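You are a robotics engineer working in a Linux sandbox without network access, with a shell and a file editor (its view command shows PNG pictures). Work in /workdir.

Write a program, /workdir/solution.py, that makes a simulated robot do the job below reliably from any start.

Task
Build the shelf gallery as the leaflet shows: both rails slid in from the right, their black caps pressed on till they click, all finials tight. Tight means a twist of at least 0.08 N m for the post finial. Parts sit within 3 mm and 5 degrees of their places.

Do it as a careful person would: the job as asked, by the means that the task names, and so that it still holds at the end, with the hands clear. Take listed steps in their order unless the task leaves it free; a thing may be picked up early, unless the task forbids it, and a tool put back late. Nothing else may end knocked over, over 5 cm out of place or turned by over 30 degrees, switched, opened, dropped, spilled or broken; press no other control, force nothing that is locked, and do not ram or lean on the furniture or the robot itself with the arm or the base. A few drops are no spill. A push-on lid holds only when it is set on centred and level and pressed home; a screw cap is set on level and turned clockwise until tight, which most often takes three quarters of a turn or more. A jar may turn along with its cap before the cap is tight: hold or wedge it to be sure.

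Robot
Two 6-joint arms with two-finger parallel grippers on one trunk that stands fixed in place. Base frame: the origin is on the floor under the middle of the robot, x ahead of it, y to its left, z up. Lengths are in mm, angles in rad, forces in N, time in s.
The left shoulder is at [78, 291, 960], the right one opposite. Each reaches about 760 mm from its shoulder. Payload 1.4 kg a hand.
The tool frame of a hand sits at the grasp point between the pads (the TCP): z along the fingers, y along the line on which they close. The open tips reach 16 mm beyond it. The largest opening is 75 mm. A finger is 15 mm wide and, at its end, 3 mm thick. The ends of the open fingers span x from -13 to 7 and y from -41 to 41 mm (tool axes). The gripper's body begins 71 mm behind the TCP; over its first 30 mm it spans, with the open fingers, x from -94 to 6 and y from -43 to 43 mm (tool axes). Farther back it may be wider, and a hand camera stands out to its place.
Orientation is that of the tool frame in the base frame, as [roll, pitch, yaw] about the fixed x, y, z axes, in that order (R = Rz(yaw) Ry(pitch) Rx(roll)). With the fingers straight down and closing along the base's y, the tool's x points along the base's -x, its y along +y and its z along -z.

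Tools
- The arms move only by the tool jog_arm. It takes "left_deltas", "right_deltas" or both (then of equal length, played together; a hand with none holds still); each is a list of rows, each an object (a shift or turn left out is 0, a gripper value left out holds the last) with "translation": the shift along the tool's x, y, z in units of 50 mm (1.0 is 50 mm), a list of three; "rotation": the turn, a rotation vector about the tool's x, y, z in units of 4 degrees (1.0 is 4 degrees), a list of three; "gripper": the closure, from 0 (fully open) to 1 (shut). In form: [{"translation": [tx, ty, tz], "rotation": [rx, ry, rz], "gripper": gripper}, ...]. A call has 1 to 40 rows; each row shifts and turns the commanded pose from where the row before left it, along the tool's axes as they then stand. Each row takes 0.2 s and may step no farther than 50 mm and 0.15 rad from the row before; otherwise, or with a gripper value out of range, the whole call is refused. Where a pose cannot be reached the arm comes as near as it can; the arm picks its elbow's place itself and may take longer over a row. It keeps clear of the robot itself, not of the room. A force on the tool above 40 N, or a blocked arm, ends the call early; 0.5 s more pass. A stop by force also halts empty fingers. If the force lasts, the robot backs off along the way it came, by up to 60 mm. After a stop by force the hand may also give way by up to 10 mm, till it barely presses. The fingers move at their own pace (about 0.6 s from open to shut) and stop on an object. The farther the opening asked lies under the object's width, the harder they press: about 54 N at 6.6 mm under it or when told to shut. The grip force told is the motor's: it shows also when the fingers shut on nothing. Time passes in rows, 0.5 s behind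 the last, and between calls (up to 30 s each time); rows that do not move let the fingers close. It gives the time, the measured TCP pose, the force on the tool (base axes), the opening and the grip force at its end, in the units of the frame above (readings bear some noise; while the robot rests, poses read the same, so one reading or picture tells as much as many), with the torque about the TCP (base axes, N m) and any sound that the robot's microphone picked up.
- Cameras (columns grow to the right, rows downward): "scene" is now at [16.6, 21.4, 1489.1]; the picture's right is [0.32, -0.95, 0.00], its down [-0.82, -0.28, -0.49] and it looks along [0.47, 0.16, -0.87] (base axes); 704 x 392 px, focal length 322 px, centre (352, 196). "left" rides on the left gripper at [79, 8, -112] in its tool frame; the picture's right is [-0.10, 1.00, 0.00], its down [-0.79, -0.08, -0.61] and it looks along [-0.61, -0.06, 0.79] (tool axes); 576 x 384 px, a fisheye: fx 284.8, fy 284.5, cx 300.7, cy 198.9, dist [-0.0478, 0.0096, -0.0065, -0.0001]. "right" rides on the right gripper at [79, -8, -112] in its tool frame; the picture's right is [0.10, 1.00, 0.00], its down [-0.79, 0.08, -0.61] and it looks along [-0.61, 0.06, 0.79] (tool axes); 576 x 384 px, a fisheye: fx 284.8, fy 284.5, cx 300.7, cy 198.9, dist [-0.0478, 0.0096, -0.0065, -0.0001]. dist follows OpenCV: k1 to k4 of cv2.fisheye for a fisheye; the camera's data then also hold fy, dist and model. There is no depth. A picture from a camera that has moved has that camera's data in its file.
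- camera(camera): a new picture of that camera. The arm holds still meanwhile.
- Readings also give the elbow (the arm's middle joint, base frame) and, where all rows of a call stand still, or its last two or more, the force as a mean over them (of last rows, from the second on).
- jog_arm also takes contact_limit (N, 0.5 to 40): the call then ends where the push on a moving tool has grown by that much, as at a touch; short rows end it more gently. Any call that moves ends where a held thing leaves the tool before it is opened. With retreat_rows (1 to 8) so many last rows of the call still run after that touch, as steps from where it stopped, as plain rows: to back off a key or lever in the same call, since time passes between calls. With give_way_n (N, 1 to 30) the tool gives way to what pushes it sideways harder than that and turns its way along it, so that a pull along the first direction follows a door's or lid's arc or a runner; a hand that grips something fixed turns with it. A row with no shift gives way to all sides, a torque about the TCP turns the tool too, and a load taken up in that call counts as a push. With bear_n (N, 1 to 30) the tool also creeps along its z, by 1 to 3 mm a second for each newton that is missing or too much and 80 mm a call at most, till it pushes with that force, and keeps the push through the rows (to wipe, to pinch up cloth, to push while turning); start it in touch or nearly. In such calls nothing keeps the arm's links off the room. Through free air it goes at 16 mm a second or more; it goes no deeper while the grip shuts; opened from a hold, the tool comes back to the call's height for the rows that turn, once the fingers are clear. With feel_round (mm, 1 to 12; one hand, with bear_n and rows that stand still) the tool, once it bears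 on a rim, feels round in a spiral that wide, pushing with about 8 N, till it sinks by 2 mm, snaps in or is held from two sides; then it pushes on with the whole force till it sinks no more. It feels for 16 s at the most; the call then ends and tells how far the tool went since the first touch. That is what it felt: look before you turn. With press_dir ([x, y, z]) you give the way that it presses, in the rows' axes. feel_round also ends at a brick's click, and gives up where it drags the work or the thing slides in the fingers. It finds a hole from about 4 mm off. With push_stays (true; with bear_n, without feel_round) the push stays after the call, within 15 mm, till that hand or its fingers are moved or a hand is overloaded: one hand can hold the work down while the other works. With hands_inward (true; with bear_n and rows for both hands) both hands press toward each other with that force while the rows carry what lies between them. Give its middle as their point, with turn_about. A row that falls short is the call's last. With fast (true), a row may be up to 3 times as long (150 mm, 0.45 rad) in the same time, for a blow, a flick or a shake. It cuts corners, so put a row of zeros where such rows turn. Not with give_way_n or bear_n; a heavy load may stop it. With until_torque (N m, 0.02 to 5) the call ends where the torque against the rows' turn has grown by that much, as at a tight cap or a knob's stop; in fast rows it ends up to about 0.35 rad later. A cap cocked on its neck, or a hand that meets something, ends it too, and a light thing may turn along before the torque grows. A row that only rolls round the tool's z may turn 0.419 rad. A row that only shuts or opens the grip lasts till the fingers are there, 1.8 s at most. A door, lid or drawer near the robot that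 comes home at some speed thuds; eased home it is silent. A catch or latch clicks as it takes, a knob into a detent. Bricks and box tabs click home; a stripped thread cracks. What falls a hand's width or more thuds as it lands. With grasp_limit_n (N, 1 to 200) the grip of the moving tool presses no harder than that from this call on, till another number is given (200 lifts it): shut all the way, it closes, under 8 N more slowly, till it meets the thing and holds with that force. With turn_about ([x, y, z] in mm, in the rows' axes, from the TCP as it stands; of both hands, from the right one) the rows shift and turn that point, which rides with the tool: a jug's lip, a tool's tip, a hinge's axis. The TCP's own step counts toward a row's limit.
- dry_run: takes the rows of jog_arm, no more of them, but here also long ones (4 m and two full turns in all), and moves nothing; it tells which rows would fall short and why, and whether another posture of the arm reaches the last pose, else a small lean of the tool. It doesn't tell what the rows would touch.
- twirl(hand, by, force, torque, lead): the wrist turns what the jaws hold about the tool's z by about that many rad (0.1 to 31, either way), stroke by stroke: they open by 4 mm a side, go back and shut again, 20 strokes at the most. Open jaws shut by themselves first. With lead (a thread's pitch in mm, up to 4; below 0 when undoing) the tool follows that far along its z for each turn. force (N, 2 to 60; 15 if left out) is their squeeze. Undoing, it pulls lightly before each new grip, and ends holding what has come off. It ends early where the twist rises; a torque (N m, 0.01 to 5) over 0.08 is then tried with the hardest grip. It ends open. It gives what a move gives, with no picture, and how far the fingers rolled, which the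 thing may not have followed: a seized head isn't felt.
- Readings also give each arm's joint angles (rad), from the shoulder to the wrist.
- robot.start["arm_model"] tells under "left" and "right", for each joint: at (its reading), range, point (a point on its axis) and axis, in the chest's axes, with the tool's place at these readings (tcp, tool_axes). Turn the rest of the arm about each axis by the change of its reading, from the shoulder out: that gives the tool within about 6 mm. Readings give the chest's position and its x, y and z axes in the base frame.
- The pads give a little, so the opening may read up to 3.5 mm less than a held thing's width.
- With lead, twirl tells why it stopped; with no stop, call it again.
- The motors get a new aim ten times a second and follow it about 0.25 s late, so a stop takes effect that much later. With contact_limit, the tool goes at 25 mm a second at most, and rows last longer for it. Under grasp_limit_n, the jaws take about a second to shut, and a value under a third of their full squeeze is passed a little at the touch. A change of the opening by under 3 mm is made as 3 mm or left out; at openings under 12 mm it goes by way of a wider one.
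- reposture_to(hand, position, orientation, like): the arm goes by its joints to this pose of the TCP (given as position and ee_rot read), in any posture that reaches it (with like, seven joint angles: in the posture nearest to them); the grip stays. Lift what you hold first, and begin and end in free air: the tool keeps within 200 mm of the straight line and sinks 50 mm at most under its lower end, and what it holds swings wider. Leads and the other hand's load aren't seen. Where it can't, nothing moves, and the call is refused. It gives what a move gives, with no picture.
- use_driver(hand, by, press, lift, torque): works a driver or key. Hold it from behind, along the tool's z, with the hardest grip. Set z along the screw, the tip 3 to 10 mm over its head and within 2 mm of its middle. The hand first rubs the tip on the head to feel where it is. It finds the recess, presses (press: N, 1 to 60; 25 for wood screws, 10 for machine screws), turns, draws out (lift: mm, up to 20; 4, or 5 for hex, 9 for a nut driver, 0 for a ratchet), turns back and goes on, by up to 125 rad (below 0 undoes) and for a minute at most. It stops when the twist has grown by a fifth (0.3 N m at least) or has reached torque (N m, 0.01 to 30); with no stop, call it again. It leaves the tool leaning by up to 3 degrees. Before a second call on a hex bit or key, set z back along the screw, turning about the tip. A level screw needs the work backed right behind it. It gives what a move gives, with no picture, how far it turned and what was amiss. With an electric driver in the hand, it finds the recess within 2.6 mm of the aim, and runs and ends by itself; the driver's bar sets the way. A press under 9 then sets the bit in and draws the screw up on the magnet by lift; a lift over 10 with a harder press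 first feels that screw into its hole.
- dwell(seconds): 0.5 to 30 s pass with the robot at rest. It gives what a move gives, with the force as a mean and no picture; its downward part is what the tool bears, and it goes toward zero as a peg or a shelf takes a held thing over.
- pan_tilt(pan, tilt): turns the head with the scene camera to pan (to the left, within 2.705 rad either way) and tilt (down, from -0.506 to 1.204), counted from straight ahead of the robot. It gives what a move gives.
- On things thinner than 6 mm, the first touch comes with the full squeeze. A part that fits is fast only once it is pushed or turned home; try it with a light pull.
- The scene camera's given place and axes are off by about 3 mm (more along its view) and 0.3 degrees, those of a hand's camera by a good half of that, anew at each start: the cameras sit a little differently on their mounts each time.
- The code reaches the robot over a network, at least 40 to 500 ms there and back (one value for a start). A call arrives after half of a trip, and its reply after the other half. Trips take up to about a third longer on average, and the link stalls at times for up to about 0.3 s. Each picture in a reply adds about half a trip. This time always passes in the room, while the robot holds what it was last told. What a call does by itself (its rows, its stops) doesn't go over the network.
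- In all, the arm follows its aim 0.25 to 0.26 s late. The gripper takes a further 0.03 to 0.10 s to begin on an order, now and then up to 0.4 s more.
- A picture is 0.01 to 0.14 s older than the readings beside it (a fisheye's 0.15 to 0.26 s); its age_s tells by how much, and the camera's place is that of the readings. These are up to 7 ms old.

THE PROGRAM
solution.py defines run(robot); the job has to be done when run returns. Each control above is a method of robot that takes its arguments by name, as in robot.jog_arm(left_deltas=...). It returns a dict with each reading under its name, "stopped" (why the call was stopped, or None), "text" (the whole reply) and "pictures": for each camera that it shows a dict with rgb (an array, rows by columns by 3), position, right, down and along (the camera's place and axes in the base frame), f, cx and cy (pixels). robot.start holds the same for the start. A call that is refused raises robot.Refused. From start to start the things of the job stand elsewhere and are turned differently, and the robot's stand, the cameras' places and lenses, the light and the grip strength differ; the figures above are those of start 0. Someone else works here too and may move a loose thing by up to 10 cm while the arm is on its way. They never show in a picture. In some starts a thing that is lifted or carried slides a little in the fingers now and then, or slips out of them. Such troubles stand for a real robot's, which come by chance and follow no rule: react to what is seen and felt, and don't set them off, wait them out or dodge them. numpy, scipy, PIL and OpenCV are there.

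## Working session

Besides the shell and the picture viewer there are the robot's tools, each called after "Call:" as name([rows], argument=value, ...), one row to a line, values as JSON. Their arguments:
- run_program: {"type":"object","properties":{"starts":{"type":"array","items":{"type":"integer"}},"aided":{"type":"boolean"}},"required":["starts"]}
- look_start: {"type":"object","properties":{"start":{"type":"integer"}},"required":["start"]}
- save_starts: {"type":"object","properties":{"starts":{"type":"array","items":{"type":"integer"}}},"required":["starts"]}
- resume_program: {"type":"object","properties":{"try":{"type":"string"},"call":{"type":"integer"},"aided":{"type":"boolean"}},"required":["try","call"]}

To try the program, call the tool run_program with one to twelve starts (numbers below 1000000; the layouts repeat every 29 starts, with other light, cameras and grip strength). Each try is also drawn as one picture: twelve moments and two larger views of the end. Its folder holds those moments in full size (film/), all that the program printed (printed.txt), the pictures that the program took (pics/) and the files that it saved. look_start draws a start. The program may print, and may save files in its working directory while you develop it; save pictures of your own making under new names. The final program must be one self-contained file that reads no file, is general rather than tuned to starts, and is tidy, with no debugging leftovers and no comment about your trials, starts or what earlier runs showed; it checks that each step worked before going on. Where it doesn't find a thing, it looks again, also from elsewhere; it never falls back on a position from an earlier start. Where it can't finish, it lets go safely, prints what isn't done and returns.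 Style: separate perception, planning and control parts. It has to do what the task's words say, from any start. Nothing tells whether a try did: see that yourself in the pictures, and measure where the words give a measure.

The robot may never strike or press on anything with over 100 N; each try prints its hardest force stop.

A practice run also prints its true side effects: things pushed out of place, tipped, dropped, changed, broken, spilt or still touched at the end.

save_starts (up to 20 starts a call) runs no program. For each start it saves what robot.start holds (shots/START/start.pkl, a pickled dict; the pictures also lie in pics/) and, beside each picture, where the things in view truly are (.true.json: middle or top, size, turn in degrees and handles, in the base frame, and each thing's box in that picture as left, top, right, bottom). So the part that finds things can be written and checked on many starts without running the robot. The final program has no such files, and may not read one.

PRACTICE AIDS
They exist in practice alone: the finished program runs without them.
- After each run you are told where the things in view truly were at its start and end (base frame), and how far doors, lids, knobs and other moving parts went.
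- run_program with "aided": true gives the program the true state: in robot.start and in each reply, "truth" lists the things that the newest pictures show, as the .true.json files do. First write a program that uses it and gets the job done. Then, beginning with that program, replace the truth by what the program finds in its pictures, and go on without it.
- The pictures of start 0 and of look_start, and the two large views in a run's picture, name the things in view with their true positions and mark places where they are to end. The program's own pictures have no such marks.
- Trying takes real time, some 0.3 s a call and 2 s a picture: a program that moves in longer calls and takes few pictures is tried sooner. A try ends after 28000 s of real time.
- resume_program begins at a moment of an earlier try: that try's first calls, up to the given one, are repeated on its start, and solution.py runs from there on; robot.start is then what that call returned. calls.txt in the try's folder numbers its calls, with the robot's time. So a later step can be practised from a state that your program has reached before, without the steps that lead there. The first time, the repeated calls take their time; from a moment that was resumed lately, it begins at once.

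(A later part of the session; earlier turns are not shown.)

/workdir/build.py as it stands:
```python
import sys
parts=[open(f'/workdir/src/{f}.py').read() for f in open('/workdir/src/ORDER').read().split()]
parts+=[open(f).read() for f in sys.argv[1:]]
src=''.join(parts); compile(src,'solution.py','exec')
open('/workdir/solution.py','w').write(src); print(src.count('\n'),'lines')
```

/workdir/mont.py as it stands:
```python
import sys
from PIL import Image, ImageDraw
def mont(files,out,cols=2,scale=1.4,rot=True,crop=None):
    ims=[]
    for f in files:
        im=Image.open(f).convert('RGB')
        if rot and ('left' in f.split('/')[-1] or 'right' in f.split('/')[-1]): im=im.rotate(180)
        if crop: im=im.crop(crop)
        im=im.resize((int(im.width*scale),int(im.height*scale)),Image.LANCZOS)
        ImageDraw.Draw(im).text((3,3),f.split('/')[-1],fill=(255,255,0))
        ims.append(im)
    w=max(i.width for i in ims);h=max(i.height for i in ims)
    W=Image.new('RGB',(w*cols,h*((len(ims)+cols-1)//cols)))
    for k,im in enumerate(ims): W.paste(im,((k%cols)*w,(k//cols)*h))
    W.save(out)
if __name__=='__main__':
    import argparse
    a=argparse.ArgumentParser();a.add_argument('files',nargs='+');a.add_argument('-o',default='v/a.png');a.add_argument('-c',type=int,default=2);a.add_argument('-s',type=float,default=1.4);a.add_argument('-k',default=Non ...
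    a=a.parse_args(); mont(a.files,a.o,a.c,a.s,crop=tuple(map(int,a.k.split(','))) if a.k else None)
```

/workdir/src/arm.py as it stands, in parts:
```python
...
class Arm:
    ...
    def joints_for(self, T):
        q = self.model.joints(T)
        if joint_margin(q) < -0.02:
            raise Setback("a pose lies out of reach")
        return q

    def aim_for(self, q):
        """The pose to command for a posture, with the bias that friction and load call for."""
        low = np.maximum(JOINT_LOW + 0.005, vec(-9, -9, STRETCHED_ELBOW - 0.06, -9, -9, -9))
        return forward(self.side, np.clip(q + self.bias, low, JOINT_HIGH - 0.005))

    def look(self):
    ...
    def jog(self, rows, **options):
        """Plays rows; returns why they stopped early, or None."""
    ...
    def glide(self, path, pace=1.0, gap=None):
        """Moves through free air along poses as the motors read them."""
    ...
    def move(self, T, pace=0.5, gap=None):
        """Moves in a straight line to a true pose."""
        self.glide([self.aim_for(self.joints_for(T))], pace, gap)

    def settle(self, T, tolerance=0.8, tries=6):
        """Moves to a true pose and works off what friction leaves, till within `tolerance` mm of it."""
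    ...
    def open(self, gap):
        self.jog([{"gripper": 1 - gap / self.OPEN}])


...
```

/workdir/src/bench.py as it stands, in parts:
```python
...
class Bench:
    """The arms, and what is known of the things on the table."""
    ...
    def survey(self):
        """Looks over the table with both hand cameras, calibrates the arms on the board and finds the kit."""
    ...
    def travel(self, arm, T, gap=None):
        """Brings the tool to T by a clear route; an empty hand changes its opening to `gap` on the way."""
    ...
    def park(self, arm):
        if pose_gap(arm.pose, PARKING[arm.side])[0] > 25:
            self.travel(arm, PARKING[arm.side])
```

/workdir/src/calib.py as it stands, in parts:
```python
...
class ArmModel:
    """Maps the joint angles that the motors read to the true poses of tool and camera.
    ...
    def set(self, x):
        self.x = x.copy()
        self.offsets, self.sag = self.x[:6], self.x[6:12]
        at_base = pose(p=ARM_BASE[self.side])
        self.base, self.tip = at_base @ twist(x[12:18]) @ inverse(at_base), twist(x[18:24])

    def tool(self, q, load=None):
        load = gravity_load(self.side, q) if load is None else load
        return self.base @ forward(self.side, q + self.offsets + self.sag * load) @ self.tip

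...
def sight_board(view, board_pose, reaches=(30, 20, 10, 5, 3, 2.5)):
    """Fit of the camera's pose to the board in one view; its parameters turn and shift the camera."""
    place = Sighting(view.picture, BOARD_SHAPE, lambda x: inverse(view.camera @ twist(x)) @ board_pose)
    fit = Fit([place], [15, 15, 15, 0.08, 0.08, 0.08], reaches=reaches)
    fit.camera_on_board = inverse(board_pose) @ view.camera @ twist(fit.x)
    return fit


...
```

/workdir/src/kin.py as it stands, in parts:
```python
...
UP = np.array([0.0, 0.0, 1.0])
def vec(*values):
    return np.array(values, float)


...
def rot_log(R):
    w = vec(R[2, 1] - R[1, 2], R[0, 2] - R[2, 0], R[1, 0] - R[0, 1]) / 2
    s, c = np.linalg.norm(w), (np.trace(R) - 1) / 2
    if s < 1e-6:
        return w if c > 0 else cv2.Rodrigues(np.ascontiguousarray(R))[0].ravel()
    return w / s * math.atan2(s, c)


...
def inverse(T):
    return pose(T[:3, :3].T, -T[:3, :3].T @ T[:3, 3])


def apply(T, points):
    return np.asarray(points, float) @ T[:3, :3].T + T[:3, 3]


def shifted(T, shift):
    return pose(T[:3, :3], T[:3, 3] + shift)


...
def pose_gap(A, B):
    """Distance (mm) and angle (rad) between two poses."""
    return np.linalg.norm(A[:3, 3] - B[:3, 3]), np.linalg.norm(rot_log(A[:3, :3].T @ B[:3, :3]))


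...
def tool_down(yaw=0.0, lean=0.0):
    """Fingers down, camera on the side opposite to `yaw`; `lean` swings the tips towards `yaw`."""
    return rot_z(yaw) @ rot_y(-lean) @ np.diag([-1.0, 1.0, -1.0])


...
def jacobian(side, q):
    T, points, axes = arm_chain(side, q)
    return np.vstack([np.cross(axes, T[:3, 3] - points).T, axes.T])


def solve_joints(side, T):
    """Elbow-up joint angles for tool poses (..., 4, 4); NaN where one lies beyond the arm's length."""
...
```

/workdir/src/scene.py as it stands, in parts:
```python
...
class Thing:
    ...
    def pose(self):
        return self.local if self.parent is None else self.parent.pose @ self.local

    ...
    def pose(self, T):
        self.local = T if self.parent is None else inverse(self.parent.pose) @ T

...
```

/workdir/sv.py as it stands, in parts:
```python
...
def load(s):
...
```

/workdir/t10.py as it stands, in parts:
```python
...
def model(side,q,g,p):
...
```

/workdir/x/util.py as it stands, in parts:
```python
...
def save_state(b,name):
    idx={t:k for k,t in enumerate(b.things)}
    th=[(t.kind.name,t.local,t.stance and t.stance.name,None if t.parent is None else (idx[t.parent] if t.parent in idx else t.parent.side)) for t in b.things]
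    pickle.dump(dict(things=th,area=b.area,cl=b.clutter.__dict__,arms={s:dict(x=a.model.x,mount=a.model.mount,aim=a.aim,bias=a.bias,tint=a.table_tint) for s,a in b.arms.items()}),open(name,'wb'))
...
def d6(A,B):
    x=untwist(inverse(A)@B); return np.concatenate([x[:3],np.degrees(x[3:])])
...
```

Call:
run_program(starts=[27])

```text
start 27: the program ran to its end; ended at 301 s after 134 calls; force stops 1, the hardest at 40 N; side effects: none; picture: runs/010_start27/film.png
truly, at the start (base frame, mm): oak shelf board middle [470.0, 150.0, 742.0], turned -90.0 degrees; gallery post middle [254.0, 548.0, 778.0], turned -153.0 degrees; gallery post middle [354.0, 579.0, 778.0], turned -107.0 degrees; gallery post middle [541.0, 419.0, 778.0], turned 9.0 degrees; gallery post middle [335.0, 222.0, 778.0], turned 175.0 degrees; gallery post middle [426.0, 397.0, 778.0], turned -100.0 degrees; gallery rail middle [266.0, 11.0, 750.0], turned 175.0 degrees; gallery rail middle [316.0, 7.0, 750.0], turned 175.0 degrees; post finial middle [504.0, -99.0, 740.0], turned -90.0 degrees; post finial middle [529.0, -228.0, 740.0], turned 109.0 degrees; post finial middle [451.0, -314.0, 740.0], turned 143.0 degrees; post finial middle [539.0, -156.0, 740.0], turned -172.0 degrees; post finial middle [583.0, -298.0, 740.0], turned -3.0 degrees; rail end cap middle [290.0, 476.0, 746.0], turned 142.0 degrees; rail end cap middle [330.0, 445.0, 746.0], turned 142.0 degrees; end cap rest middle [311.0, 460.0, 735.0], turned -128.0 degrees
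truly, at the end (base frame, mm): oak shelf board middle [470.0, 150.0, 742.0], turned -90.0 degrees; gallery post middle [425.0, 70.0, 785.0], turned 90.0 degrees; gallery post middle [354.0, 579.0, 778.0], turned -107.0 degrees; gallery post middle [541.0, 419.0, 778.0], turned 9.0 degrees; gallery post middle [418.0, -70.0, 754.0], turned -99.0 degrees; gallery post middle [427.0, 117.0, 782.0], turned 111.0 degrees; gallery rail middle [266.0, 11.0, 750.0], turned 175.0 degrees; gallery rail middle [316.0, 7.0, 750.0], turned 175.0 degrees; post finial middle [504.0, -99.0, 740.0], turned -90.0 degrees; post finial middle [529.0, -228.0, 740.0], turned 109.0 degrees; post finial middle [451.0, -314.0, 740.0], turned 143.0 degrees; post finial middle [539.0, -156.0, 740.0], turned -172.0 degrees; post finial middle [583.0, -298.0, 740.0], turned -3.0 degrees; rail end cap middle [290.0, 476.0, 746.0], turned 142.0 degrees; rail end cap middle [330.0, 445.0, 746.0], turned 142.0 degrees; end cap rest middle [311.0, 460.0, 735.0], turned -128.0 degrees
at64(57.78449767364345)) [-0.24 -0.17 -0.23  0.34 -0.17 -0.09] [ 0.22 -0.08  0.19  0.04 -0.11 -0.02] rel [ 0.25  0.34 21.95 -0.18  0.23  0.18]
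settle 1.7594483939673815 [-0.41  1.69 21.9   0.2   0.21  0.07]
time: 284.9
left_position: [425.5, 137.6, 817.5]
left_ee_rot: [3.04, 0.065, 1.557]
left_wrist_force: [-1.7, -0.4, 6.7]
left_mean force: [-1.59, -0.49, 6.81]
left_torque: [0.01, 0.1, 0.03]
left_finger_gap: 15.6
left_finger_force: 58.9
left_joint angles: [0.511, 0.597, 0.0, 1.707, 0.717, 1.562, -1.07]
left_elbow: [206.9, 218.2, 1177.8]
right_position: [266.5, -467.4, 987.1]
right_ee_rot: [3.122, 0.028, 2.487]
right_wrist_force: [0.2, -0.9, 0.8]
right_mean force: [0.06, -0.01, -0.01]
right_torque: [-0.03, 0.02, -0.02]
right_finger_gap: 75.0
right_finger_force: 0.0
right_joint angles: [-0.689, 0.119, 0.0, 1.667, 1.328, 1.55, -0.033]
right_elbow: [100.0, -333.1, 1222.2]
left joints allow a turn about the tool's z of: [0.873, -3.316]
the left tool went since the first touch: [1.0, 0.1, 0.0]
chest position: [-0.1, 0.0, 959.9]
chest axes: [[1.0, 0.0, 0.0001], [0.0, 1.0, 0.0], [-0.0001, 0.0, 1.0]]
head pan, tilt: [0.37, 1.131]
stops so far: 1, the hardest at 40 N
feel [ 1.36  5.59 12.62  1.53  0.45 -0.13] [-1.59 -0.49  6.81]
time: 288.9
left_position: [425.6, 136.1, 814.2]
left_ee_rot: [3.039, 0.045, 1.562]
left_wrist_force: [-3.1, -0.7, 17.2]
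left_mean force: [-3.93, 0.04, 15.6]
left_torque: [-0.02, 0.21, 0.04]
left_finger_gap: 15.6
left_finger_force: 58.9
left_joint angles: [0.522, 0.614, 0.0, 1.696, 0.719, 1.581, -1.056]
left_elbow: [208.9, 214.2, 1176.0]
right_position: [266.5, -467.4, 987.1]
right_ee_rot: [3.122, 0.028, 2.487]
right_wrist_force: [0.0, -0.2, 0.0]
right_mean force: [0.01, -0.18, -0.04]
right_torque: [-0.02, -0.02, -0.01]
right_finger_gap: 75.0
right_finger_force: 0.1
right_joint angles: [-0.689, 0.119, 0.0, 1.667, 1.328, 1.55, -0.033]
right_elbow: [100.0, -333.1, 1222.2]
left joints allow a turn about the tool's z of: [0.873, -3.316]
chest position: [-0.3, -0.1, 959.9]
chest axes: [[1.0, 0.0, 0.0003], [0.0, 1.0, 0.0001], [-0.0003, -0.0001, 1.0]]
head pan, tilt: [0.37, 1.131]
stops so far: 1, the hardest at 40 N
bear [1.31 6.16 9.65 1.69 1.67 0.01] [-3.93  0.04 15.6 ]
after [1.32 6.26 9.75 1.69 1.67 0.01] [-3.83  0.11 16.52]
open [  5.14  10.67 -12.93   1.92   1.33   0.05] [-1.53 -0.95 10.61]
back [ 1.53 -3.32 18.29  1.04 -0.34 -0.12]
seated (np.float64(0.21360631324866966), np.float64(83.90855341295233)) [ 0.34  0.2  -0.8  -0.16 -0.32  0.07]
```

```bash
cd /workdir && grep -v -E '^(right_|chest|head|left_joint|left_elbow|left joints|left_finger|left_ee|left_torque|left_position|left_wrist)' runs/010_start27/printed.txt | sed 's/np.float64//g' | cut -c1-330; python mont.py runs/010_start27/my_00[1-6]*.jpg -c 3 -s 0.52
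```

```text
t 88.7 ['b', 'p', 'r', 'c', 'r', 'r', 'p', 'p', 'p', 'p', 'p', 'f', 'f', 'f', 'f', 'f', 'c', 'c']
pre ((0.712529397831832), (89.39574281242491)) [ 0.29 -0.28 -1.32 -0.03 -0.13 -0.17]
settle 0.9300908931814441
gap 15.6 59.0 [ 0.94  0.39  0.11 -0.12  0.03  0.15]
inhand ((0.5988094193530352), (62.73546958210951)) [ 0.76 -0.52  0.03  0.46 -0.2  -0.04] [0.75 0.24 1.05 0.3  0.48 0.47]
settle 0.7709527087647157
over ((0.7378039218203747), (131.9164093356776)) ((0.5722403638736072), (61.73761281690496)) [ 3.42  2.02  2.18  0.08 -0.07  0.01] [ 1.78  0.83 -0.19  0.23 -0.68 -0.02] rel [-1.01 -0.94 26.98 -0.04 -0.74  0.04]
settle 0.7371687933181356
over ((0.7745567991068036), (126.35264204812437)) ((0.6008839272126406), (61.748920052091805)) [ 1.03 -0.38  0.13 -0.07 -0.   -0.01] [ 0.55  0.49 -0.17  0.11  0.01 -0.01] rel [-1.28  1.   21.12  0.28  0.19 -0.16]
settle 0.5525274877318379 [-0.57 -0.25 20.67 -0.05  0.09 -0.1 ]
plain [ 1.07  1.35 12.65  0.42  0.21 -0.16] [ 2.  -2.5  5.1]
time: 125.3
left_mean force: [-1.82, 0.25, 13.09]
bear [ 0.93  1.71  8.06  1.05  0.91 -0.23] [-1.82  0.25 13.09]
after [ 0.92  1.94  8.14  1.16  0.91 -0.23] [-2.89  1.34 15.22]
open [  4.44   3.15 -32.36   0.66   0.64  -0.03] [-0.89 -0.47  8.36]
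back [ 1.46 -0.2  13.62  0.41  0.17  0.02]
seated ((0.19469464513983917), (107.65812868442197)) [-1.38  2.31  2.24  0.66  0.83  0.36]
pre ((0.6928238170985459), (83.77134243965402)) [-0.68  1.96 -0.5  -0.34 -0.1   0.1 ]
settle 0.6175909281316522
gap 15.6 58.9 [-0.46  0.39  0.39  0.08  0.31 -0.22]
inhand ((0.6399838987314139), (50.147905117257494)) [-0.04  1.45  0.31  0.3   0.08  0.03] [0.85 0.24 1.14 0.28 0.51 0.48]
settle 0.5226686514850539
over ((0.8670578340740963), (307.33329542511535)) ((0.568298646179365), (51.622451616289524)) [-0.99 -2.5  -0.05 -0.21 -0.22 -0.32] [ 0.84 -0.71  0.67 -0.7  -0.04  0.  ] rel [ 1.76  1.17 30.87 -0.59  0.29  0.32]
settle 0.7775977911314319
over ((0.8698772531083413), (307.9998854996346)) ((0.5466321152452025), (51.54739367606745)) [-0.38 -0.18 -0.54 -0.01  0.03  0.03] [ 0.26 -0.27  0.12 -0.09 -0.03  0.02] rel [ 0.95  0.78 22.54  0.15 -0.04 -0.16]
settle 0.29228544021018843 [ 0.38 -0.24 20.78 -0.24 -0.04  0.05]
time: 208.7
left_mean force: [-0.41, 1.65, 6.36]
the left tool went since the first touch: [0.2, 0.1, -0.1]
feel [ 1.26  2.75 -5.89 -0.36 -0.09 -0.53] [-0.41  1.65  6.36]
time: 212.7
left_mean force: [-2.84, 2.85, 15.14]
bear [ 1.91  2.77 -8.83 -0.84  0.04 -0.27] [-2.84  2.85 15.14]
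after [ 1.91  2.77 -8.83 -0.84  0.04 -0.27] [-2.97  3.04 16.72]
open [  3.44   5.98 -29.23  -0.97  -0.2   -0.25] [-2.15  2.74 13.56]
back [ 0.95  0.38  6.88 -0.12  0.06 -0.06]
seated ((0.7587141009577936), (83.0473612494293)) [ 0.01  2.   -2.84 -0.43  0.16  0.22]
pre ((0.6366679987549974), (91.05913396395782)) [ 2.46  1.42 -1.19  0.11 -0.29 -1.66]
settle 0.9426295616009753
gap 15.6 59.1 [ 0.24  0.13  0.34 -0.01  0.42  0.15]
inhand ((0.5624756088120578), (61.71423886232184)) [ 1.74 -0.25 -0.75  0.64 -0.84  0.01] [0.81 0.22 1.11 0.28 0.5  0.47]
settle 0.5256065958455699
over ((0.7455771805744846), (149.79176294076794)) ((0.6021823581309684), (58.485272577952706)) [-2.13 -0.31  0.93  0.3  -0.01 -0.08] [ 1.9   1.11  0.67  0.32 -0.31 -0.05] rel [ 3.68  1.1  29.03 -0.19 -0.05 -0.15]
settle 0.3014200410417425
over ((0.7231475836101976), (147.84258795657237)) ((0.6130298057867771), (57.78449767364345)) [-0.24 -0.17 -0.23  0.34 -0.17 -0.09] [ 0.22 -0.08  0.19  0.04 -0.11 -0.02] rel [ 0.25  0.34 21.95 -0.18  0.23  0.18]
settle 1.7594483939673815 [-0.41  1.69 21.9   0.2   0.21  0.07]
time: 284.9
left_mean force: [-1.59, -0.49, 6.81]
the left tool went since the first touch: [1.0, 0.1, 0.0]
stops so far: 1, the hardest at 40 N
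feel [ 1.36  5.59 12.62  1.53  0.45 -0.13] [-1.59 -0.49  6.81]
time: 288.9
left_mean force: [-3.93, 0.04, 15.6]
stops so far: 1, the hardest at 40 N
bear [1.31 6.16 9.65 1.69 1.67 0.01] [-3.93  0.04 15.6 ]
after [1.32 6.26 9.75 1.69 1.67 0.01] [-3.83  0.11 16.52]
open [  5.14  10.67 -12.93   1.92   1.33   0.05] [-1.53 -0.95 10.61]
back [ 1.53 -3.32 18.29  1.04 -0.34 -0.12]
seated ((0.21360631324866966), (83.90855341295233)) [ 0.34  0.2  -0.8  -0.16 -0.32  0.07]
```

View /workdir/v/a.png

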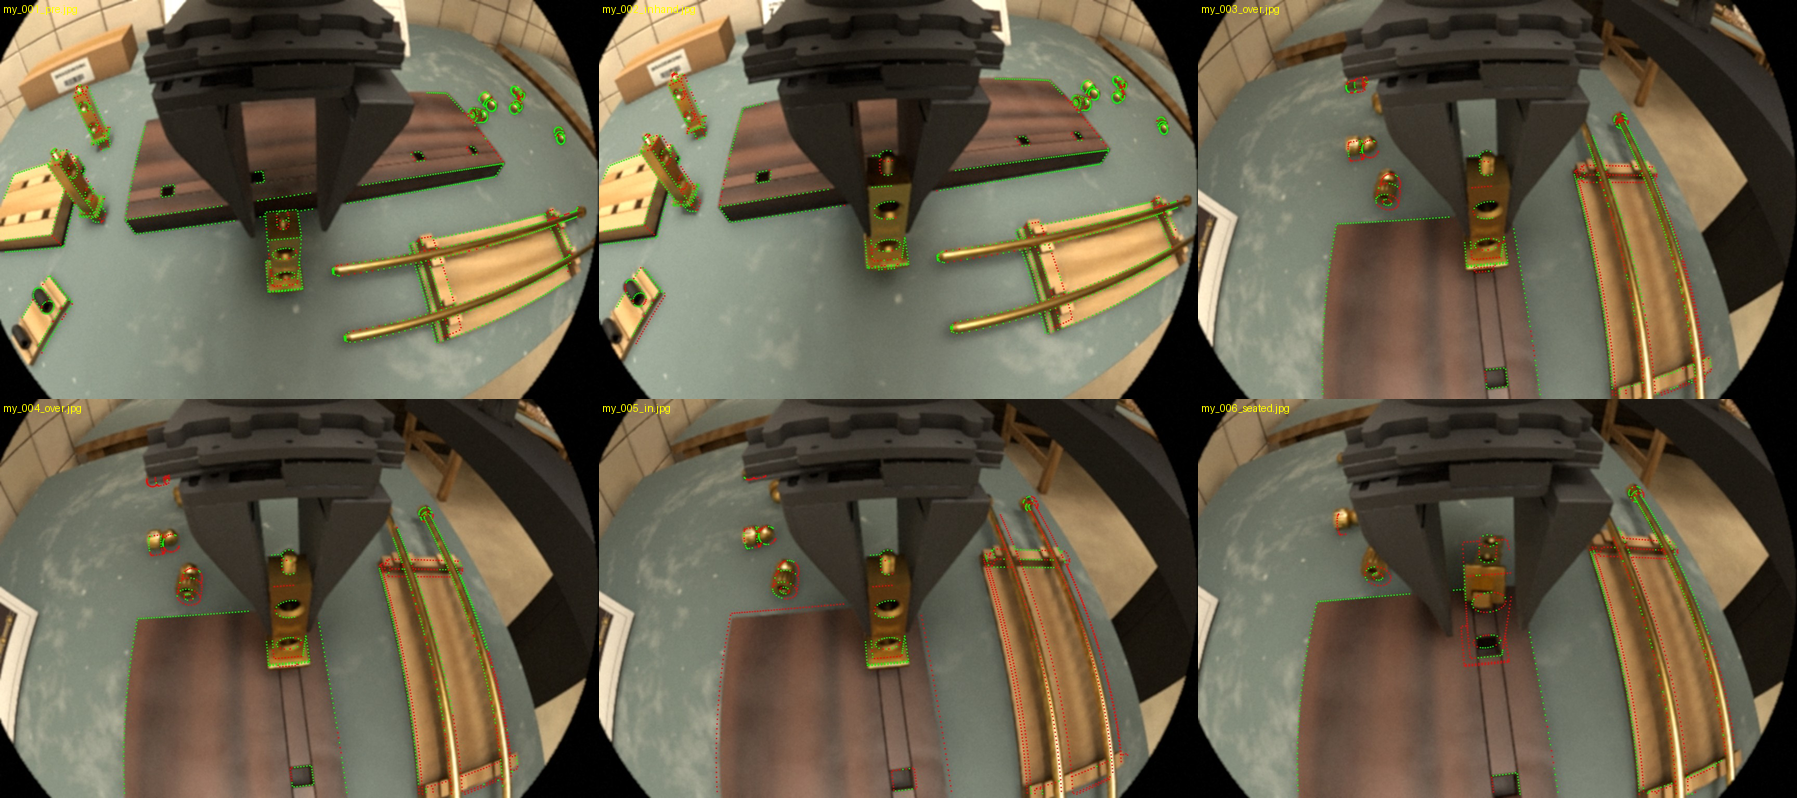

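```bash
cd /workdir && grep -n -i -E 'stop|sound|heard' runs/010_start27/calls.txt runs/010_start27/printed.txt | head; sed -n 36,70p runs/010_start27/calls.txt
```

```text
runs/010_start27/printed.txt:135:stops so far: 1, the hardest at 40 N
runs/010_start27/printed.txt:160:stops so far: 1, the hardest at 40 N
36 73.0 s camera
37 88.7 s jog_arm
38 92.6 s jog_arm
39 93.0 s camera
40 95.3 s jog_arm
41 96.7 s jog_arm
42 98.0 s jog_arm
43 100.0 s jog_arm
44 100.5 s camera
45 106.4 s jog_arm
46 108.0 s jog_arm
47 109.4 s jog_arm
48 110.8 s jog_arm
49 111.2 s camera
50 112.8 s jog_arm
51 114.2 s jog_arm
52 114.6 s camera
53 116.3 s jog_arm
54 117.7 s jog_arm
55 119.0 s jog_arm
56 121.4 s jog_arm
57 125.3 s jog_arm
58 126.8 s jog_arm
59 127.2 s camera
60 129.1 s jog_arm
61 131.0 s jog_arm
62 131.6 s camera
63 141.0 s jog_arm
64 141.5 s camera
65 143.8 s jog_arm
66 145.1 s jog_arm
67 146.5 s jog_arm
68 147.8 s jog_arm
69 149.2 s jog_arm
70 151.2 s jog_arm
```

```bash
cd /workdir && cat > x/e2.py <<'E'

def run(robot):
    b=Bench(robot); b.survey(); b.park(b.arms['right']); save_state(b,'s0.pkl')
    arm=b.arms['left']; board=b.board; K=vec(80,80,80,10,10,10); log=[]
    def rec(tag,F):
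        v=arm.look(); f=sight_board(v,board.pose,(12,6,3,2.5))
        log.append(dict(tag=tag,F=F,aim=solve_joints('left',arm.aim),q=arm.q,force=arm.force,torque=vec(*arm.reply['left_torque']),cam=board.pose@f.camera_on_board,cov=f.covariance,share=f.share,ext=f.extent[0],x=arm.model.x,mount=arm.model.mount))
    for n,(bx,by,yaw,lean) in enumerate([(-120,-20,-20,15),(-40,-20,-60,35),(-150,0,-70,5),(40,0,-25,45)]):
        p=apply(board.pose,vec(bx,by,24)); R=tool_down(math.radians(yaw),math.radians(lean)); T=pose(R,p+16*UP)
        b.travel(arm,shifted(T,30*UP),0); arm.settle(shifted(T,6*UP),1.5); rec((n,'free'),vec(0,0,0)); arm.bias*=0
        q=arm.joints_for(T); J=jacobian('left',q+arm.model.offsets); J[:3]/=1000
        for F in [(0,0,-4),(0,0,-10),(4,0,-10),(-4,0,-10),(0,4,-10),(0,-4,-10),(0,0,-20),(0,0,-4)]:
            F=vec(*F); W=np.concatenate([F,np.cross(T[:3,2]*0.015,F)])
            arm.glide([arm.aim_for(q+1.2*J.T@W/K)],0.4); arm.jog([{}]*2); rec((n,'press'),F)
        arm.move(shifted(T,25*UP)); rec((n,'up'),vec(0,0,0))
    pickle.dump(log,open('stiff.pkl','wb'))
    b.park(arm)
E
python build.py x/util.py x/e2.py
```

```text
1622 lines
```

Call:
run_program(starts=[27,8])

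```text
start 27: the program crashed; ended at 248 s after 140 calls; force stops 0; side effects: none; picture: runs/011_start27/film.png
truly, at the start (base frame, mm): oak shelf board middle [470.0, 150.0, 742.0], turned -90.0 degrees; gallery post middle [254.0, 548.0, 778.0], turned -153.0 degrees; gallery post middle [354.0, 579.0, 778.0], turned -107.0 degrees; gallery post middle [541.0, 419.0, 778.0], turned 9.0 degrees; gallery post middle [335.0, 222.0, 778.0], turned 175.0 degrees; gallery post middle [426.0, 397.0, 778.0], turned -100.0 degrees; gallery rail middle [266.0, 11.0, 750.0], turned 175.0 degrees; gallery rail middle [316.0, 7.0, 750.0], turned 175.0 degrees; post finial middle [504.0, -99.0, 740.0], turned -90.0 degrees; post finial middle [529.0, -228.0, 740.0], turned 109.0 degrees; post finial middle [451.0, -314.0, 740.0], turned 143.0 degrees; post finial middle [539.0, -156.0, 740.0], turned -172.0 degrees; post finial middle [583.0, -298.0, 740.0], turned -3.0 degrees; rail end cap middle [290.0, 476.0, 746.0], turned 142.0 degrees; rail end cap middle [330.0, 445.0, 746.0], turned 142.0 degrees; end cap rest middle [311.0, 460.0, 735.0], turned -128.0 degrees
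truly, at the end (base frame, mm): oak shelf board middle [470.0, 150.0, 742.0], turned -90.0 degrees; gallery post middle [254.0, 548.0, 778.0], turned -153.0 degrees; gallery post middle [354.0, 579.0, 778.0], turned -107.0 degrees; gallery post middle [335.0, 222.0, 778.0], turned 175.0 degrees; gallery rail middle [266.0, 11.0, 750.0], turned 175.0 degrees; gallery rail middle [316.0, 7.0, 750.0], turned 175.0 degrees; post finial middle [504.0, -99.0, 740.0], turned -90.0 degrees; post finial middle [529.0, -228.0, 740.0], turned 109.0 degrees; post finial middle [451.0, -314.0, 740.0], turned 143.0 degrees; post finial middle [539.0, -156.0, 740.0], turned -172.0 degrees; post finial middle [583.0, -298.0, 740.0], turned -3.0 degrees; rail rest middle [292.0, 6.0, 740.0], turned -95.0 degrees; leaflet middle [788.0, 134.0, 863.0], turned -90.0 degrees
Traceback (most recent call last):
  File "solution.py", line 1619, in run
    arm.glide([arm.aim_for(q+1.2*J.T@W/K)],0.4); arm.jog([{}]*2); rec((n,'press'),F)
    ~~~~~~~~~^^^^^^^^^^^^^^^^^^^^^^^^^^^^^^^^^^
  File "solution.py", line 1476, in glide
    raise Setback(stopped)
<run_path>.Setback: stopped in row 9 (left hand): the arm was blocked (hand on something outside); the commanded pose is now the measured one

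start 8: the program crashed; ended at 198 s after 142 calls; force stops 0; side effects: gal shelf is still touched; picture: runs/011_start8/film.png
truly, at the start (base frame, mm): oak shelf board middle [443.0, 186.0, 742.0], turned -88.0 degrees; gallery post middle [546.0, 429.0, 778.0], turned -80.0 degrees; gallery post middle [581.0, 283.0, 778.0], turned 81.0 degrees; gallery post middle [344.0, 618.0, 778.0], turned 85.0 degrees; gallery post middle [566.0, 355.0, 778.0], turned -121.0 degrees; gallery post middle [314.0, 330.0, 778.0], turned 69.0 degrees; gallery rail middle [245.0, 117.0, 750.0], turned 180.0 degrees; gallery rail middle [295.0, 117.0, 750.0], turned 180.0 degrees; post finial middle [530.0, -54.0, 740.0], turned -173.0 degrees; post finial middle [533.0, -131.0, 740.0], turned -162.0 degrees; post finial middle [537.0, -246.0, 740.0], turned 92.0 degrees; post finial middle [713.0, -135.0, 740.0], turned -123.0 degrees; post finial middle [533.0, -194.0, 740.0], turned -172.0 degrees; rail end cap middle [294.0, 503.0, 746.0], turned -159.0 degrees; rail end cap middle [340.0, 520.0, 746.0], turned -159.0 degrees; rail rest middle [270.0, 113.0, 740.0], turned -90.0 degrees
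truly, at the end (base frame, mm): oak shelf board middle [443.0, 186.0, 742.0], turned -88.0 degrees; gallery post middle [581.0, 283.0, 778.0], turned 81.0 degrees; gallery post middle [344.0, 618.0, 778.0], turned 85.0 degrees; gallery post middle [566.0, 355.0, 778.0], turned -121.0 degrees; gallery post middle [314.0, 330.0, 778.0], turned 69.0 degrees; gallery rail middle [245.0, 117.0, 750.0], turned 180.0 degrees; gallery rail middle [295.0, 117.0, 750.0], turned 180.0 degrees; post finial middle [530.0, -54.0, 740.0], turned -173.0 degrees; post finial middle [533.0, -131.0, 740.0], turned -162.0 degrees; post finial middle [537.0, -246.0, 740.0], turned 92.0 degrees; post finial middle [713.0, -135.0, 740.0], turned -123.0 degrees; post finial middle [533.0, -194.0, 740.0], turned -172.0 degrees; rail rest middle [270.0, 113.0, 740.0], turned -90.0 degrees; leaflet middle [758.0, 176.0, 863.0], turned -80.0 degrees
Traceback (most recent call last):
  File "solution.py", line 1619, in run
    arm.glide([arm.aim_for(q+1.2*J.T@W/K)],0.4); arm.jog([{}]*2); rec((n,'press'),F)
    ~~~~~~~~~^^^^^^^^^^^^^^^^^^^^^^^^^^^^^^^^^^
  File "solution.py", line 1476, in glide
    raise Setback(stopped)
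<run_path>.Setback: stopped in row 9 (left hand): the arm was blocked (hand on something outside); the commanded pose is now the measured one
```

```bash
cd /workdir && python - <<'E'
s=open('x/e2.py').read()
s=s.replace('''            arm.glide([arm.aim_for(q+1.2*J.T@W/K)],0.4); arm.jog([{}]*2); rec((n,'press'),F)''','''            A=arm.aim_for(q+1.2*J.T@W/K)
            try: arm.glide([A],0.4); arm.jog([{}]*2)
            except Setback as e: print(n,F,'blocked',str(e)[:22],d6(arm.read,A)); arm.jog([{}]*2)
            else: print(n,F,'ok',np.round(pose_gap(arm.read,A),2),arm.force) if F[2]<-15 else 0
            rec((n,'press'),F); pickle.dump(log,open('stiff.pkl','wb'))''')
open('x/e2.py','w').write(s)
E
python build.py x/util.py x/e2.py
```

```text
1626 lines
```

Call:
run_program(starts=[27,8])

```text
start 27: the program ran to its end; ended at 281 s after 158 calls; force stops 0; side effects: none; picture: runs/012_start27/film.png
truly, at the start (base frame, mm): oak shelf board middle [470.0, 150.0, 742.0], turned -90.0 degrees; gallery post middle [254.0, 548.0, 778.0], turned -153.0 degrees; gallery post middle [354.0, 579.0, 778.0], turned -107.0 degrees; gallery post middle [541.0, 419.0, 778.0], turned 9.0 degrees; gallery post middle [335.0, 222.0, 778.0], turned 175.0 degrees; gallery post middle [426.0, 397.0, 778.0], turned -100.0 degrees; gallery rail middle [266.0, 11.0, 750.0], turned 175.0 degrees; gallery rail middle [316.0, 7.0, 750.0], turned 175.0 degrees; post finial middle [504.0, -99.0, 740.0], turned -90.0 degrees; post finial middle [529.0, -228.0, 740.0], turned 109.0 degrees; post finial middle [451.0, -314.0, 740.0], turned 143.0 degrees; post finial middle [539.0, -156.0, 740.0], turned -172.0 degrees; post finial middle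 [583.0, -298.0, 740.0], turned -3.0 degrees; rail end cap middle [290.0, 476.0, 746.0], turned 142.0 degrees; rail end cap middle [330.0, 445.0, 746.0], turned 142.0 degrees; end cap rest middle [311.0, 460.0, 735.0], turned -128.0 degrees
truly, at the end (base frame, mm): oak shelf board middle [470.0, 150.0, 742.0], turned -90.0 degrees; gallery post middle [254.0, 548.0, 778.0], turned -153.0 degrees; gallery post middle [354.0, 579.0, 778.0], turned -107.0 degrees; gallery post middle [541.0, 419.0, 778.0], turned 9.0 degrees; gallery post middle [335.0, 222.0, 778.0], turned 175.0 degrees; gallery post middle [426.0, 397.0, 778.0], turned -100.0 degrees; gallery rail middle [266.0, 11.0, 750.0], turned 175.0 degrees; gallery rail middle [316.0, 7.0, 750.0], turned 175.0 degrees; post finial middle [504.0, -99.0, 740.0], turned -90.0 degrees; post finial middle [529.0, -228.0, 740.0], turned 109.0 degrees; post finial middle [451.0, -314.0, 740.0], turned 143.0 degrees; post finial middle [539.0, -156.0, 740.0], turned -172.0 degrees; post finial middle [583.0, -298.0, 740.0], turned -3.0 degrees; rail end cap middle [290.0, 476.0, 746.0], turned 142.0 degrees; rail end cap middle [330.0, 445.0, 746.0], turned 142.0 degrees; end cap rest middle [311.0, 460.0, 735.0], turned -128.0 degrees
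0 [  0.   0. -20.] ok [75.07  0.22] [ 1.51  0.17 21.72]
1 [  0.   0. -20.] ok [107.17   0.35] [ 0.26  0.06 22.45]
2 [  0.   0. -20.] ok [64.55  0.16] [ 1.3  -0.17 20.61]
3 [ -4.   0. -10.] blocked stopped in row 9 (left [134.89 -11.32 -37.41   1.75  25.85  -1.85]
3 [  0.   0. -20.] blocked stopped in row 12 (lef [173.43  -1.89 -58.48  -0.47  35.01  -1.86]

start 8: the program ran to its end; ended at 218 s after 158 calls; force stops 0; side effects: none; picture: runs/012_start8/film.png
truly, at the start (base frame, mm): oak shelf board middle [443.0, 186.0, 742.0], turned -88.0 degrees; gallery post middle [546.0, 429.0, 778.0], turned -80.0 degrees; gallery post middle [581.0, 283.0, 778.0], turned 81.0 degrees; gallery post middle [344.0, 618.0, 778.0], turned 85.0 degrees; gallery post middle [566.0, 355.0, 778.0], turned -121.0 degrees; gallery post middle [314.0, 330.0, 778.0], turned 69.0 degrees; gallery rail middle [245.0, 117.0, 750.0], turned 180.0 degrees; gallery rail middle [295.0, 117.0, 750.0], turned 180.0 degrees; post finial middle [530.0, -54.0, 740.0], turned -173.0 degrees; post finial middle [533.0, -131.0, 740.0], turned -162.0 degrees; post finial middle [537.0, -246.0, 740.0], turned 92.0 degrees; post finial middle [713.0, -135.0, 740.0], turned -123.0 degrees; post finial middle [533.0, -194.0, 740.0], turned -172.0 degrees; rail end cap middle [294.0, 503.0, 746.0], turned -159.0 degrees; rail end cap middle [340.0, 520.0, 746.0], turned -159.0 degrees; rail rest middle [270.0, 113.0, 740.0], turned -90.0 degrees
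truly, at the end (base frame, mm): oak shelf board middle [443.0, 186.0, 742.0], turned -88.0 degrees; gallery post middle [546.0, 429.0, 778.0], turned -80.0 degrees; gallery post middle [581.0, 283.0, 778.0], turned 81.0 degrees; gallery post middle [344.0, 618.0, 778.0], turned 85.0 degrees; gallery post middle [566.0, 355.0, 778.0], turned -121.0 degrees; gallery post middle [314.0, 330.0, 778.0], turned 69.0 degrees; gallery rail middle [245.0, 117.0, 750.0], turned 180.0 degrees; gallery rail middle [295.0, 117.0, 750.0], turned 180.0 degrees; post finial middle [530.0, -54.0, 740.0], turned -173.0 degrees; post finial middle [533.0, -131.0, 740.0], turned -162.0 degrees; post finial middle [537.0, -246.0, 740.0], turned 92.0 degrees; post finial middle [713.0, -135.0, 740.0], turned -123.0 degrees; post finial middle [533.0, -194.0, 740.0], turned -172.0 degrees; rail end cap middle [294.0, 503.0, 746.0], turned -159.0 degrees; rail end cap middle [340.0, 520.0, 746.0], turned -159.0 degrees; end cap rest middle [318.0, 512.0, 735.0], turned -69.0 degrees
0 [  0.   0. -20.] ok [68.45  0.19] [-0.08  0.04 25.15]
1 [  0.   0. -20.] ok [92.26  0.3 ] [-1.23  0.93 24.92]
2 [  0.   0. -20.] ok [61.74  0.14] [-0.28 -0.99 23.84]
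3 [  0.   0. -20.] blocked stopped in row 11 (lef [164.76   5.46 -43.12  -1.44  32.52  -1.02]
```

```bash
cd /workdir && cat > t26.py <<'E'
from dev import *
for s in (27,8):
    L=pickle.load(open(f'runs/012_start{s}/stiff.pkl','rb')); M=ArmModel('left'); M.set(L[0]['x']); M.mount=L[0]['mount']
    A=[];B=[];Tq=[];D=[]
    for e in L:
        q=e['q']; T=M.tool(q); Tt=e['cam']@inverse(M.mount); J=jacobian('left',q+M.offsets)
        err=np.concatenate([Tt[:3,3]-T[:3,3],rot_log(Tt[:3,:3]@T[:3,:3].T)]); dq=np.linalg.solve(J,err)
        J[:3]/=1000; tau=J.T@np.concatenate([e['force'],e['torque']])
        if e['tag'][1]=='free': ref=dq; T0=Tt
        d=q-e['aim']; A.append(tau); D.append(d); B.append(dq-ref)
        if s==27: print(e['tag'][0],e['F'],e['force'].round(1),'tau',tau.round(1),'dq',np.degrees(dq-ref).round(1),'true',np.round(Tt[:3,3]-T0[:3,3],1),np.degrees(rot_log(Tt[:3,:3]@T0[:3,:3].T)).round(1),round(e['share'],1))
    A,B,D=map(np.array,(A,B,D))
    print('K',(A*D).sum(0)/(D*D).sum(0),'res',np.std(A-D*(A*D).sum(0)/(D*D).sum(0),axis=0))
    c=(A*B).sum(0)/(A*A).sum(0); print('link deg/Nm',np.degrees(c),'res',np.degrees(np.std(B-A*c,axis=0)),'sag',np.degrees(M.sag))
E
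python t26.py
```

```text
0 [0. 0. 0.] [-1.3 -0.2  0.5] tau [-0.1  0.1  0.4  0.3  0.1 -0. ] dq [0. 0. 0. 0. 0. 0.] true [0. 0. 0.] [0. 0. 0.] 0.8
0 [ 0.  0. -4.] [-0.3  0.3  6.2] tau [ 0.1 -2.  -1.1 -0.  -0.1  0. ] dq [-0.  -0.2 -0.1  0.2  0.1  0.1] true [-1.2 -0.2 -3.4] [-0.1  0.4 -0.1] 0.8
0 [  0.   0. -10.] [ 0.1 -0.2 11.3] tau [-0.1 -3.9 -2.3 -0.2  0.  -0. ] dq [-0.1 -0.4 -0.2  0.4  0.  -0.1] true [-1.3 -0.3 -3.3] [-0.1  0.3 -0.1] 0.8
0 [  4.   0. -10.] [-4.8  0.2 11.4] tau [-0.  -2.9 -0.2  1.1 -0.  -0.1] dq [-0.  -0.4 -0.1  0.5  0.2  0.1] true [-1.2 -0.3 -3.3] [-0.   0.5  0.1] 0.8
0 [ -4.   0. -10.] [ 4.7 -0.4 11.4] tau [-0.  -4.8 -4.3 -1.4 -0.   0.1] dq [ 0.  -0.6 -0.1 -0.3  0.1 -0.1] true [-1.4 -0.2 -3.5] [-0.1  0.2  0.1] 0.8
0 [  0.   4. -10.] [-0.6 -3.6 10.1] tau [-1.3 -3.4 -1.9 -0.1  0.7 -0.2] dq [-0.3 -0.5 -0.1  0.3  0.5 -0.2] true [-1.4 -0.4 -3.3] [0.4 0.1 0.1] 0.8
0 [  0.  -4. -10.] [ 0.1  3.6 11.1] tau [ 1.3 -3.7 -2.2 -0.1 -0.7  0.2] dq [ 0.3 -0.4 -0.1  0.3 -0.3  0.2] true [-1.4 -0.2 -3.4] [-0.2  0.2  0.1] 0.8
0 [  0.   0. -20.] [ 1.5  0.2 21.7] tau [ 0.1 -7.6 -4.9 -0.7 -0.1 -0. ] dq [-0.  -0.9 -0.5  0.5  0.1 -0.1] true [-1.4 -0.2 -3.4] [-0.1  0.2  0.1] 0.8
0 [ 0.  0. -4.] [ 0.  -0.4  6.2] tau [-0.1 -2.1 -1.3 -0.1  0.1 -0. ] dq [-0.  -0.2  0.   0.   0.1  0. ] true [-1.4 -0.1 -3.5] [-0.1  0.1 -0. ] 0.8
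0 [0. 0. 0.] [ 0.1 -0.4  0.1] tau [-0.2 -0.1 -0.1 -0.1  0.1  0. ] dq [ 0.   0.1 -0.   0.   0.1  0.2] true [-1.3  0.3 15. ] [-0.   0.4 -0.2] 0.8
1 [0. 0. 0.] [ 0.2  0.4 -0.3] tau [ 0.2  0.1  0.   0.  -0.1 -0. ] dq [0. 0. 0. 0. 0. 0.] true [0. 0. 0.] [0. 0. 0.] 0.8
1 [ 0.  0. -4.] [-0.8  0.8  7.8] tau [ 0.2 -2.6 -1.4 -0.3  0.2 -0. ] dq [ 0.2 -0.  -1.1  2.   0.1  0.2] true [-1.1  2.1 -1. ] [0.3 1.2 0.2] 0.8
1 [  0.   0. -10.] [-0.9  0.6 13.8] tau [ 0.2 -4.7 -2.7 -0.6  0.6 -0.1] dq [ 0.3 -0.4 -1.2  2.2  0.4  0.2] true [-1.   2.1 -1. ] [0.3 1.4 0.3] 0.8
1 [  4.   0. -10.] [-5.   0.9 11.4] tau [-0.2 -3.  -0.4  0.5  0.6 -0.2] dq [ 0.1 -0.2 -1.3  2.4  0.6  0.2] true [-1.   2.3 -0.9] [0.5 1.4 0.4] 0.8
1 [ -4.   0. -10.] [ 4.3  0.2 12.8] tau [ 0.5 -5.3 -4.7 -1.8  0.3  0.1] dq [ 0.5 -1.  -0.7  1.4 -0.1 -0.2] true [-2.8  3.2 -0. ] [0.6 1.5 0.8] 0.7
1 [  0.   4. -10.] [-0.2 -3.3 12.1] tau [-1.2 -4.3 -2.9 -0.8  1.1 -0.1] dq [-0.1 -0.3 -1.1  1.6  0.6  0. ] true [-1.1  2.  -1. ] [0.9 1.3 0.5] 0.8
1 [  0.  -4. -10.] [-0.7  4.2 12.3] tau [ 1.5 -4.1 -2.3 -0.5 -0.1  0.1] dq [ 0.5 -0.3 -1.1  2.  -0.   0.4] true [-1.1  2.1 -1.1] [0.  1.5 0.2] 0.8
1 [  0.   0. -20.] [ 0.3  0.1 22.4] tau [ 0.  -7.9 -5.1 -1.4  1.  -0. ] dq [ -0.5  -1.9   7.9 -14.6   1.2  -1.2] true [ -4.3  -4.6 -13.5] [-1.5 -5.8  0.2] 0.4
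1 [ 0.  0. -4.] [-1.7  0.9  7.2] tau [ 0.1 -2.2 -0.9 -0.   0.3 -0.1] dq [ 0.3 -0.  -1.2  2.   0.1  0.2] true [-1.1  2.3 -1. ] [0.2 1.3 0.3] 0.8
1 [0. 0. 0.] [0.1 0.8 0.1] tau [ 0.3 -0.1 -0.1 -0.  -0.2  0. ] dq [ 0.1  0.1 -0.2  0.5 -0.1  0. ] true [ 0.1  0.5 17.3] [0.2 0.9 0.1] 0.8
2 [0. 0. 0.] [ 0.9 -0.3 -0.5] tau [-0.1  0.  -0.3 -0.2  0.1  0. ] dq [0. 0. 0. 0. 0. 0.] true [0. 0. 0.] [0. 0. 0.] 0.9
2 [ 0.  0. -4.] [-0.8 -0.3  4.3] tau [-0.1 -1.4 -0.6  0.2 -0.1 -0. ] dq [-0.  -0.  -0.2  0.3 -0.1 -0. ] true [-2.8  0.4 -5.2] [0.1 0.7 0.2] 0.8
2 [  0.   0. -10.] [ 0.2 -0.3 10.8] tau [-0.1 -3.9 -2.2  0.1 -0.3  0. ] dq [ 0.1 -0.2 -0.4  0.6 -0.2  0.1] true [-2.6  0.4 -5.1] [0.3 0.9 0.1] 0.9
2 [  4.   0. -10.] [-5.1 -0.  10.7] tau [ 0.  -2.8 -0.   1.4 -0.3 -0.2] dq [ 0.1 -0.3 -0.   0.4 -0.2 -0.1] true [-2.8  0.3 -5.3] [0.5 0.7 0.4] 0.8
2 [ -4.   0. -10.] [ 4.  -0.2 10.9] tau [-0.1 -4.7 -3.7 -0.9 -0.3  0.2] dq [ 0.  -0.3 -0.4  0.2 -0.1  0.1] true [-2.7  0.3 -5.1] [ 0.5  0.9 -0.1] 0.8
2 [  0.   4. -10.] [ 0.3 -3.9  9.9] tau [-1.5 -3.6 -2.   0.1  0.4 -0.1] dq [-0.3 -0.3 -0.2  0.4  0.3 -0.2] true [-2.9  0.3 -5.1] [0.8 0.7 0. ] 0.8
2 [  0.  -4. -10.] [ 0.4  2.9 10.7] tau [ 1.1 -3.8 -2.1  0.1 -0.9  0.1] dq [ 0.4 -0.1 -0.4  0.6 -0.4  0.2] true [-2.6  0.3 -5.1] [0.6 0.8 0. ] 0.9
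2 [  0.   0. -20.] [ 1.3 -0.2 20.6] tau [-0.  -7.5 -4.3  0.  -0.6  0. ] dq [-0.  -0.6 -0.5  1.  -0.2 -0.1] true [-2.6  0.3 -5.1] [ 0.6  0.9 -0. ] 0.8
2 [ 0.  0. -4.] [-0.7 -0.1  4.2] tau [-0.  -1.4 -0.5  0.2 -0.1 -0. ] dq [ 0.   0.1 -0.5  0.6 -0.1  0.1] true [-2.6  0.3 -5.1] [ 0.5  0.9 -0. ] 0.8
2 [0. 0. 0.] [ 0.8 -0.2 -0.7] tau [-0.1  0.1 -0.1 -0.2  0.   0. ] dq [-0.1  0.3 -0.3  0.2 -0.1 -0.1] true [-0.3 -0.  15.9] [ 0.5  0.9 -0. ] 0.8
3 [0. 0. 0.] [0.1 0.6 1. ] tau [ 0.2 -0.4 -0.2 -0.1 -0.1  0. ] dq [0. 0. 0. 0. 0. 0.] true [0. 0. 0.] [0. 0. 0.] 0.8
3 [ 0.  0. -4.] [-2.   0.8  7.7] tau [-0.1 -2.7 -1.2 -0.6  0.   0. ] dq [-0.1 -0.4 -0.2  0.4 -0.1  0. ] true [-1.8 -0.7 -2. ] [ 0.   0.6 -0.2] 0.8
3 [  0.   0. -10.] [-1.   0.2 13.2] tau [-0.1 -5.2 -3.2 -1.7  0.1  0. ] dq [-0.1 -0.7 -0.2  0.1 -0.3  0.1] true [-1.9 -0.7 -2.1] [ 0.1  0.4 -0.4] 0.8
3 [  4.   0. -10.] [-5.1  0.6 12.4] tau [-0.7 -4.1 -1.3 -0.7  0.3 -0.1] dq [-0.3 -0.6 -0.2  0.4 -0.  -0. ] true [-1.8 -0.7 -2. ] [ 0.4  0.6 -0.2] 0.8
3 [ -4.   0. -10.] [0.  0.5 0.6] tau [ 0.2 -0.2 -0.1 -0.1 -0.1  0. ] dq [ 0.2 -0.1 -0.   0.2 -0.2  0.1] true [ 0.4 -0.9 -0.7] [-0.4  0.2 -0.6] 0.8
3 [  0.   4. -10.] [-0.  -3.7 14.4] tau [-1.4 -6.2 -4.6 -2.4  0.6 -0.2] dq [-4.6 -2.2  2.2 -1.9 -8.7 -6.1] true [-15.2  -7.9  -0.9] [ 1.7 -0.6  5.9] 0.5
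3 [  0.  -4. -10.] [ 0.4  3.4 13. ] tau [ 1.5 -5.1 -3.1 -1.6 -0.6  0.2] dq [-0.1 -0.7 -0.2  0.1 -1.6 -0.2] true [-3.  -2.2 -2.1] [0.6 0.6 0.2] 0.7
3 [  0.   0. -20.] [-1.   0.1  2.6] tau [-0.2 -1.  -0.4 -0.3  0.1  0. ] dq [ 0.2 -0.  -0.1 -0.  -0.2  0.1] true [ 1.7 -2.1 -2.2] [-0.7 -0.9 -0.6] 0.8
3 [ 0.  0. -4.] [ 1.2 -0.8  6. ] tau [-0.1 -2.8 -2.3 -1.2  0.1 -0. ] dq [-0.  -0.3 -0.3  0.3 -0.3 -0. ] true [ 0.9 -4.8 -2. ] [-0.4  0.8 -0.5] 0.8
3 [0. 0. 0.] [ 0.4 -0.3 -0.8] tau [-0.1  0.2  0.  -0.   0.   0.1] dq [ 0.   0.  -0.   0.2 -0.3 -0.2] true [-13.2   2.4   4.1] [ 1.5  4.4 -0.1] 0.8
K [64.122 73.997 78.228 10.23   9.147  9.234] res [0.176 0.481 0.355 0.232 0.057 0.039]
link deg/Nm [ 0.613  0.133 -0.099  0.734 -0.129  4.022] res [0.645 0.308 1.357 2.384 1.412 0.917] sag [0.    0.07  0.14  0.61  0.269 0.7  ]
K [78.578 83.627 71.633  9.682  9.827  9.715] res [0.172 0.434 0.371 0.175 0.057 0.037]
link deg/Nm [-0.044 -0.005 -0.169  2.39   0.761 -0.943] res [0.669 0.677 1.45  2.525 0.602 0.497] sag [ 0.     0.07  -0.127  0.488  0.291  0.7  ]
```

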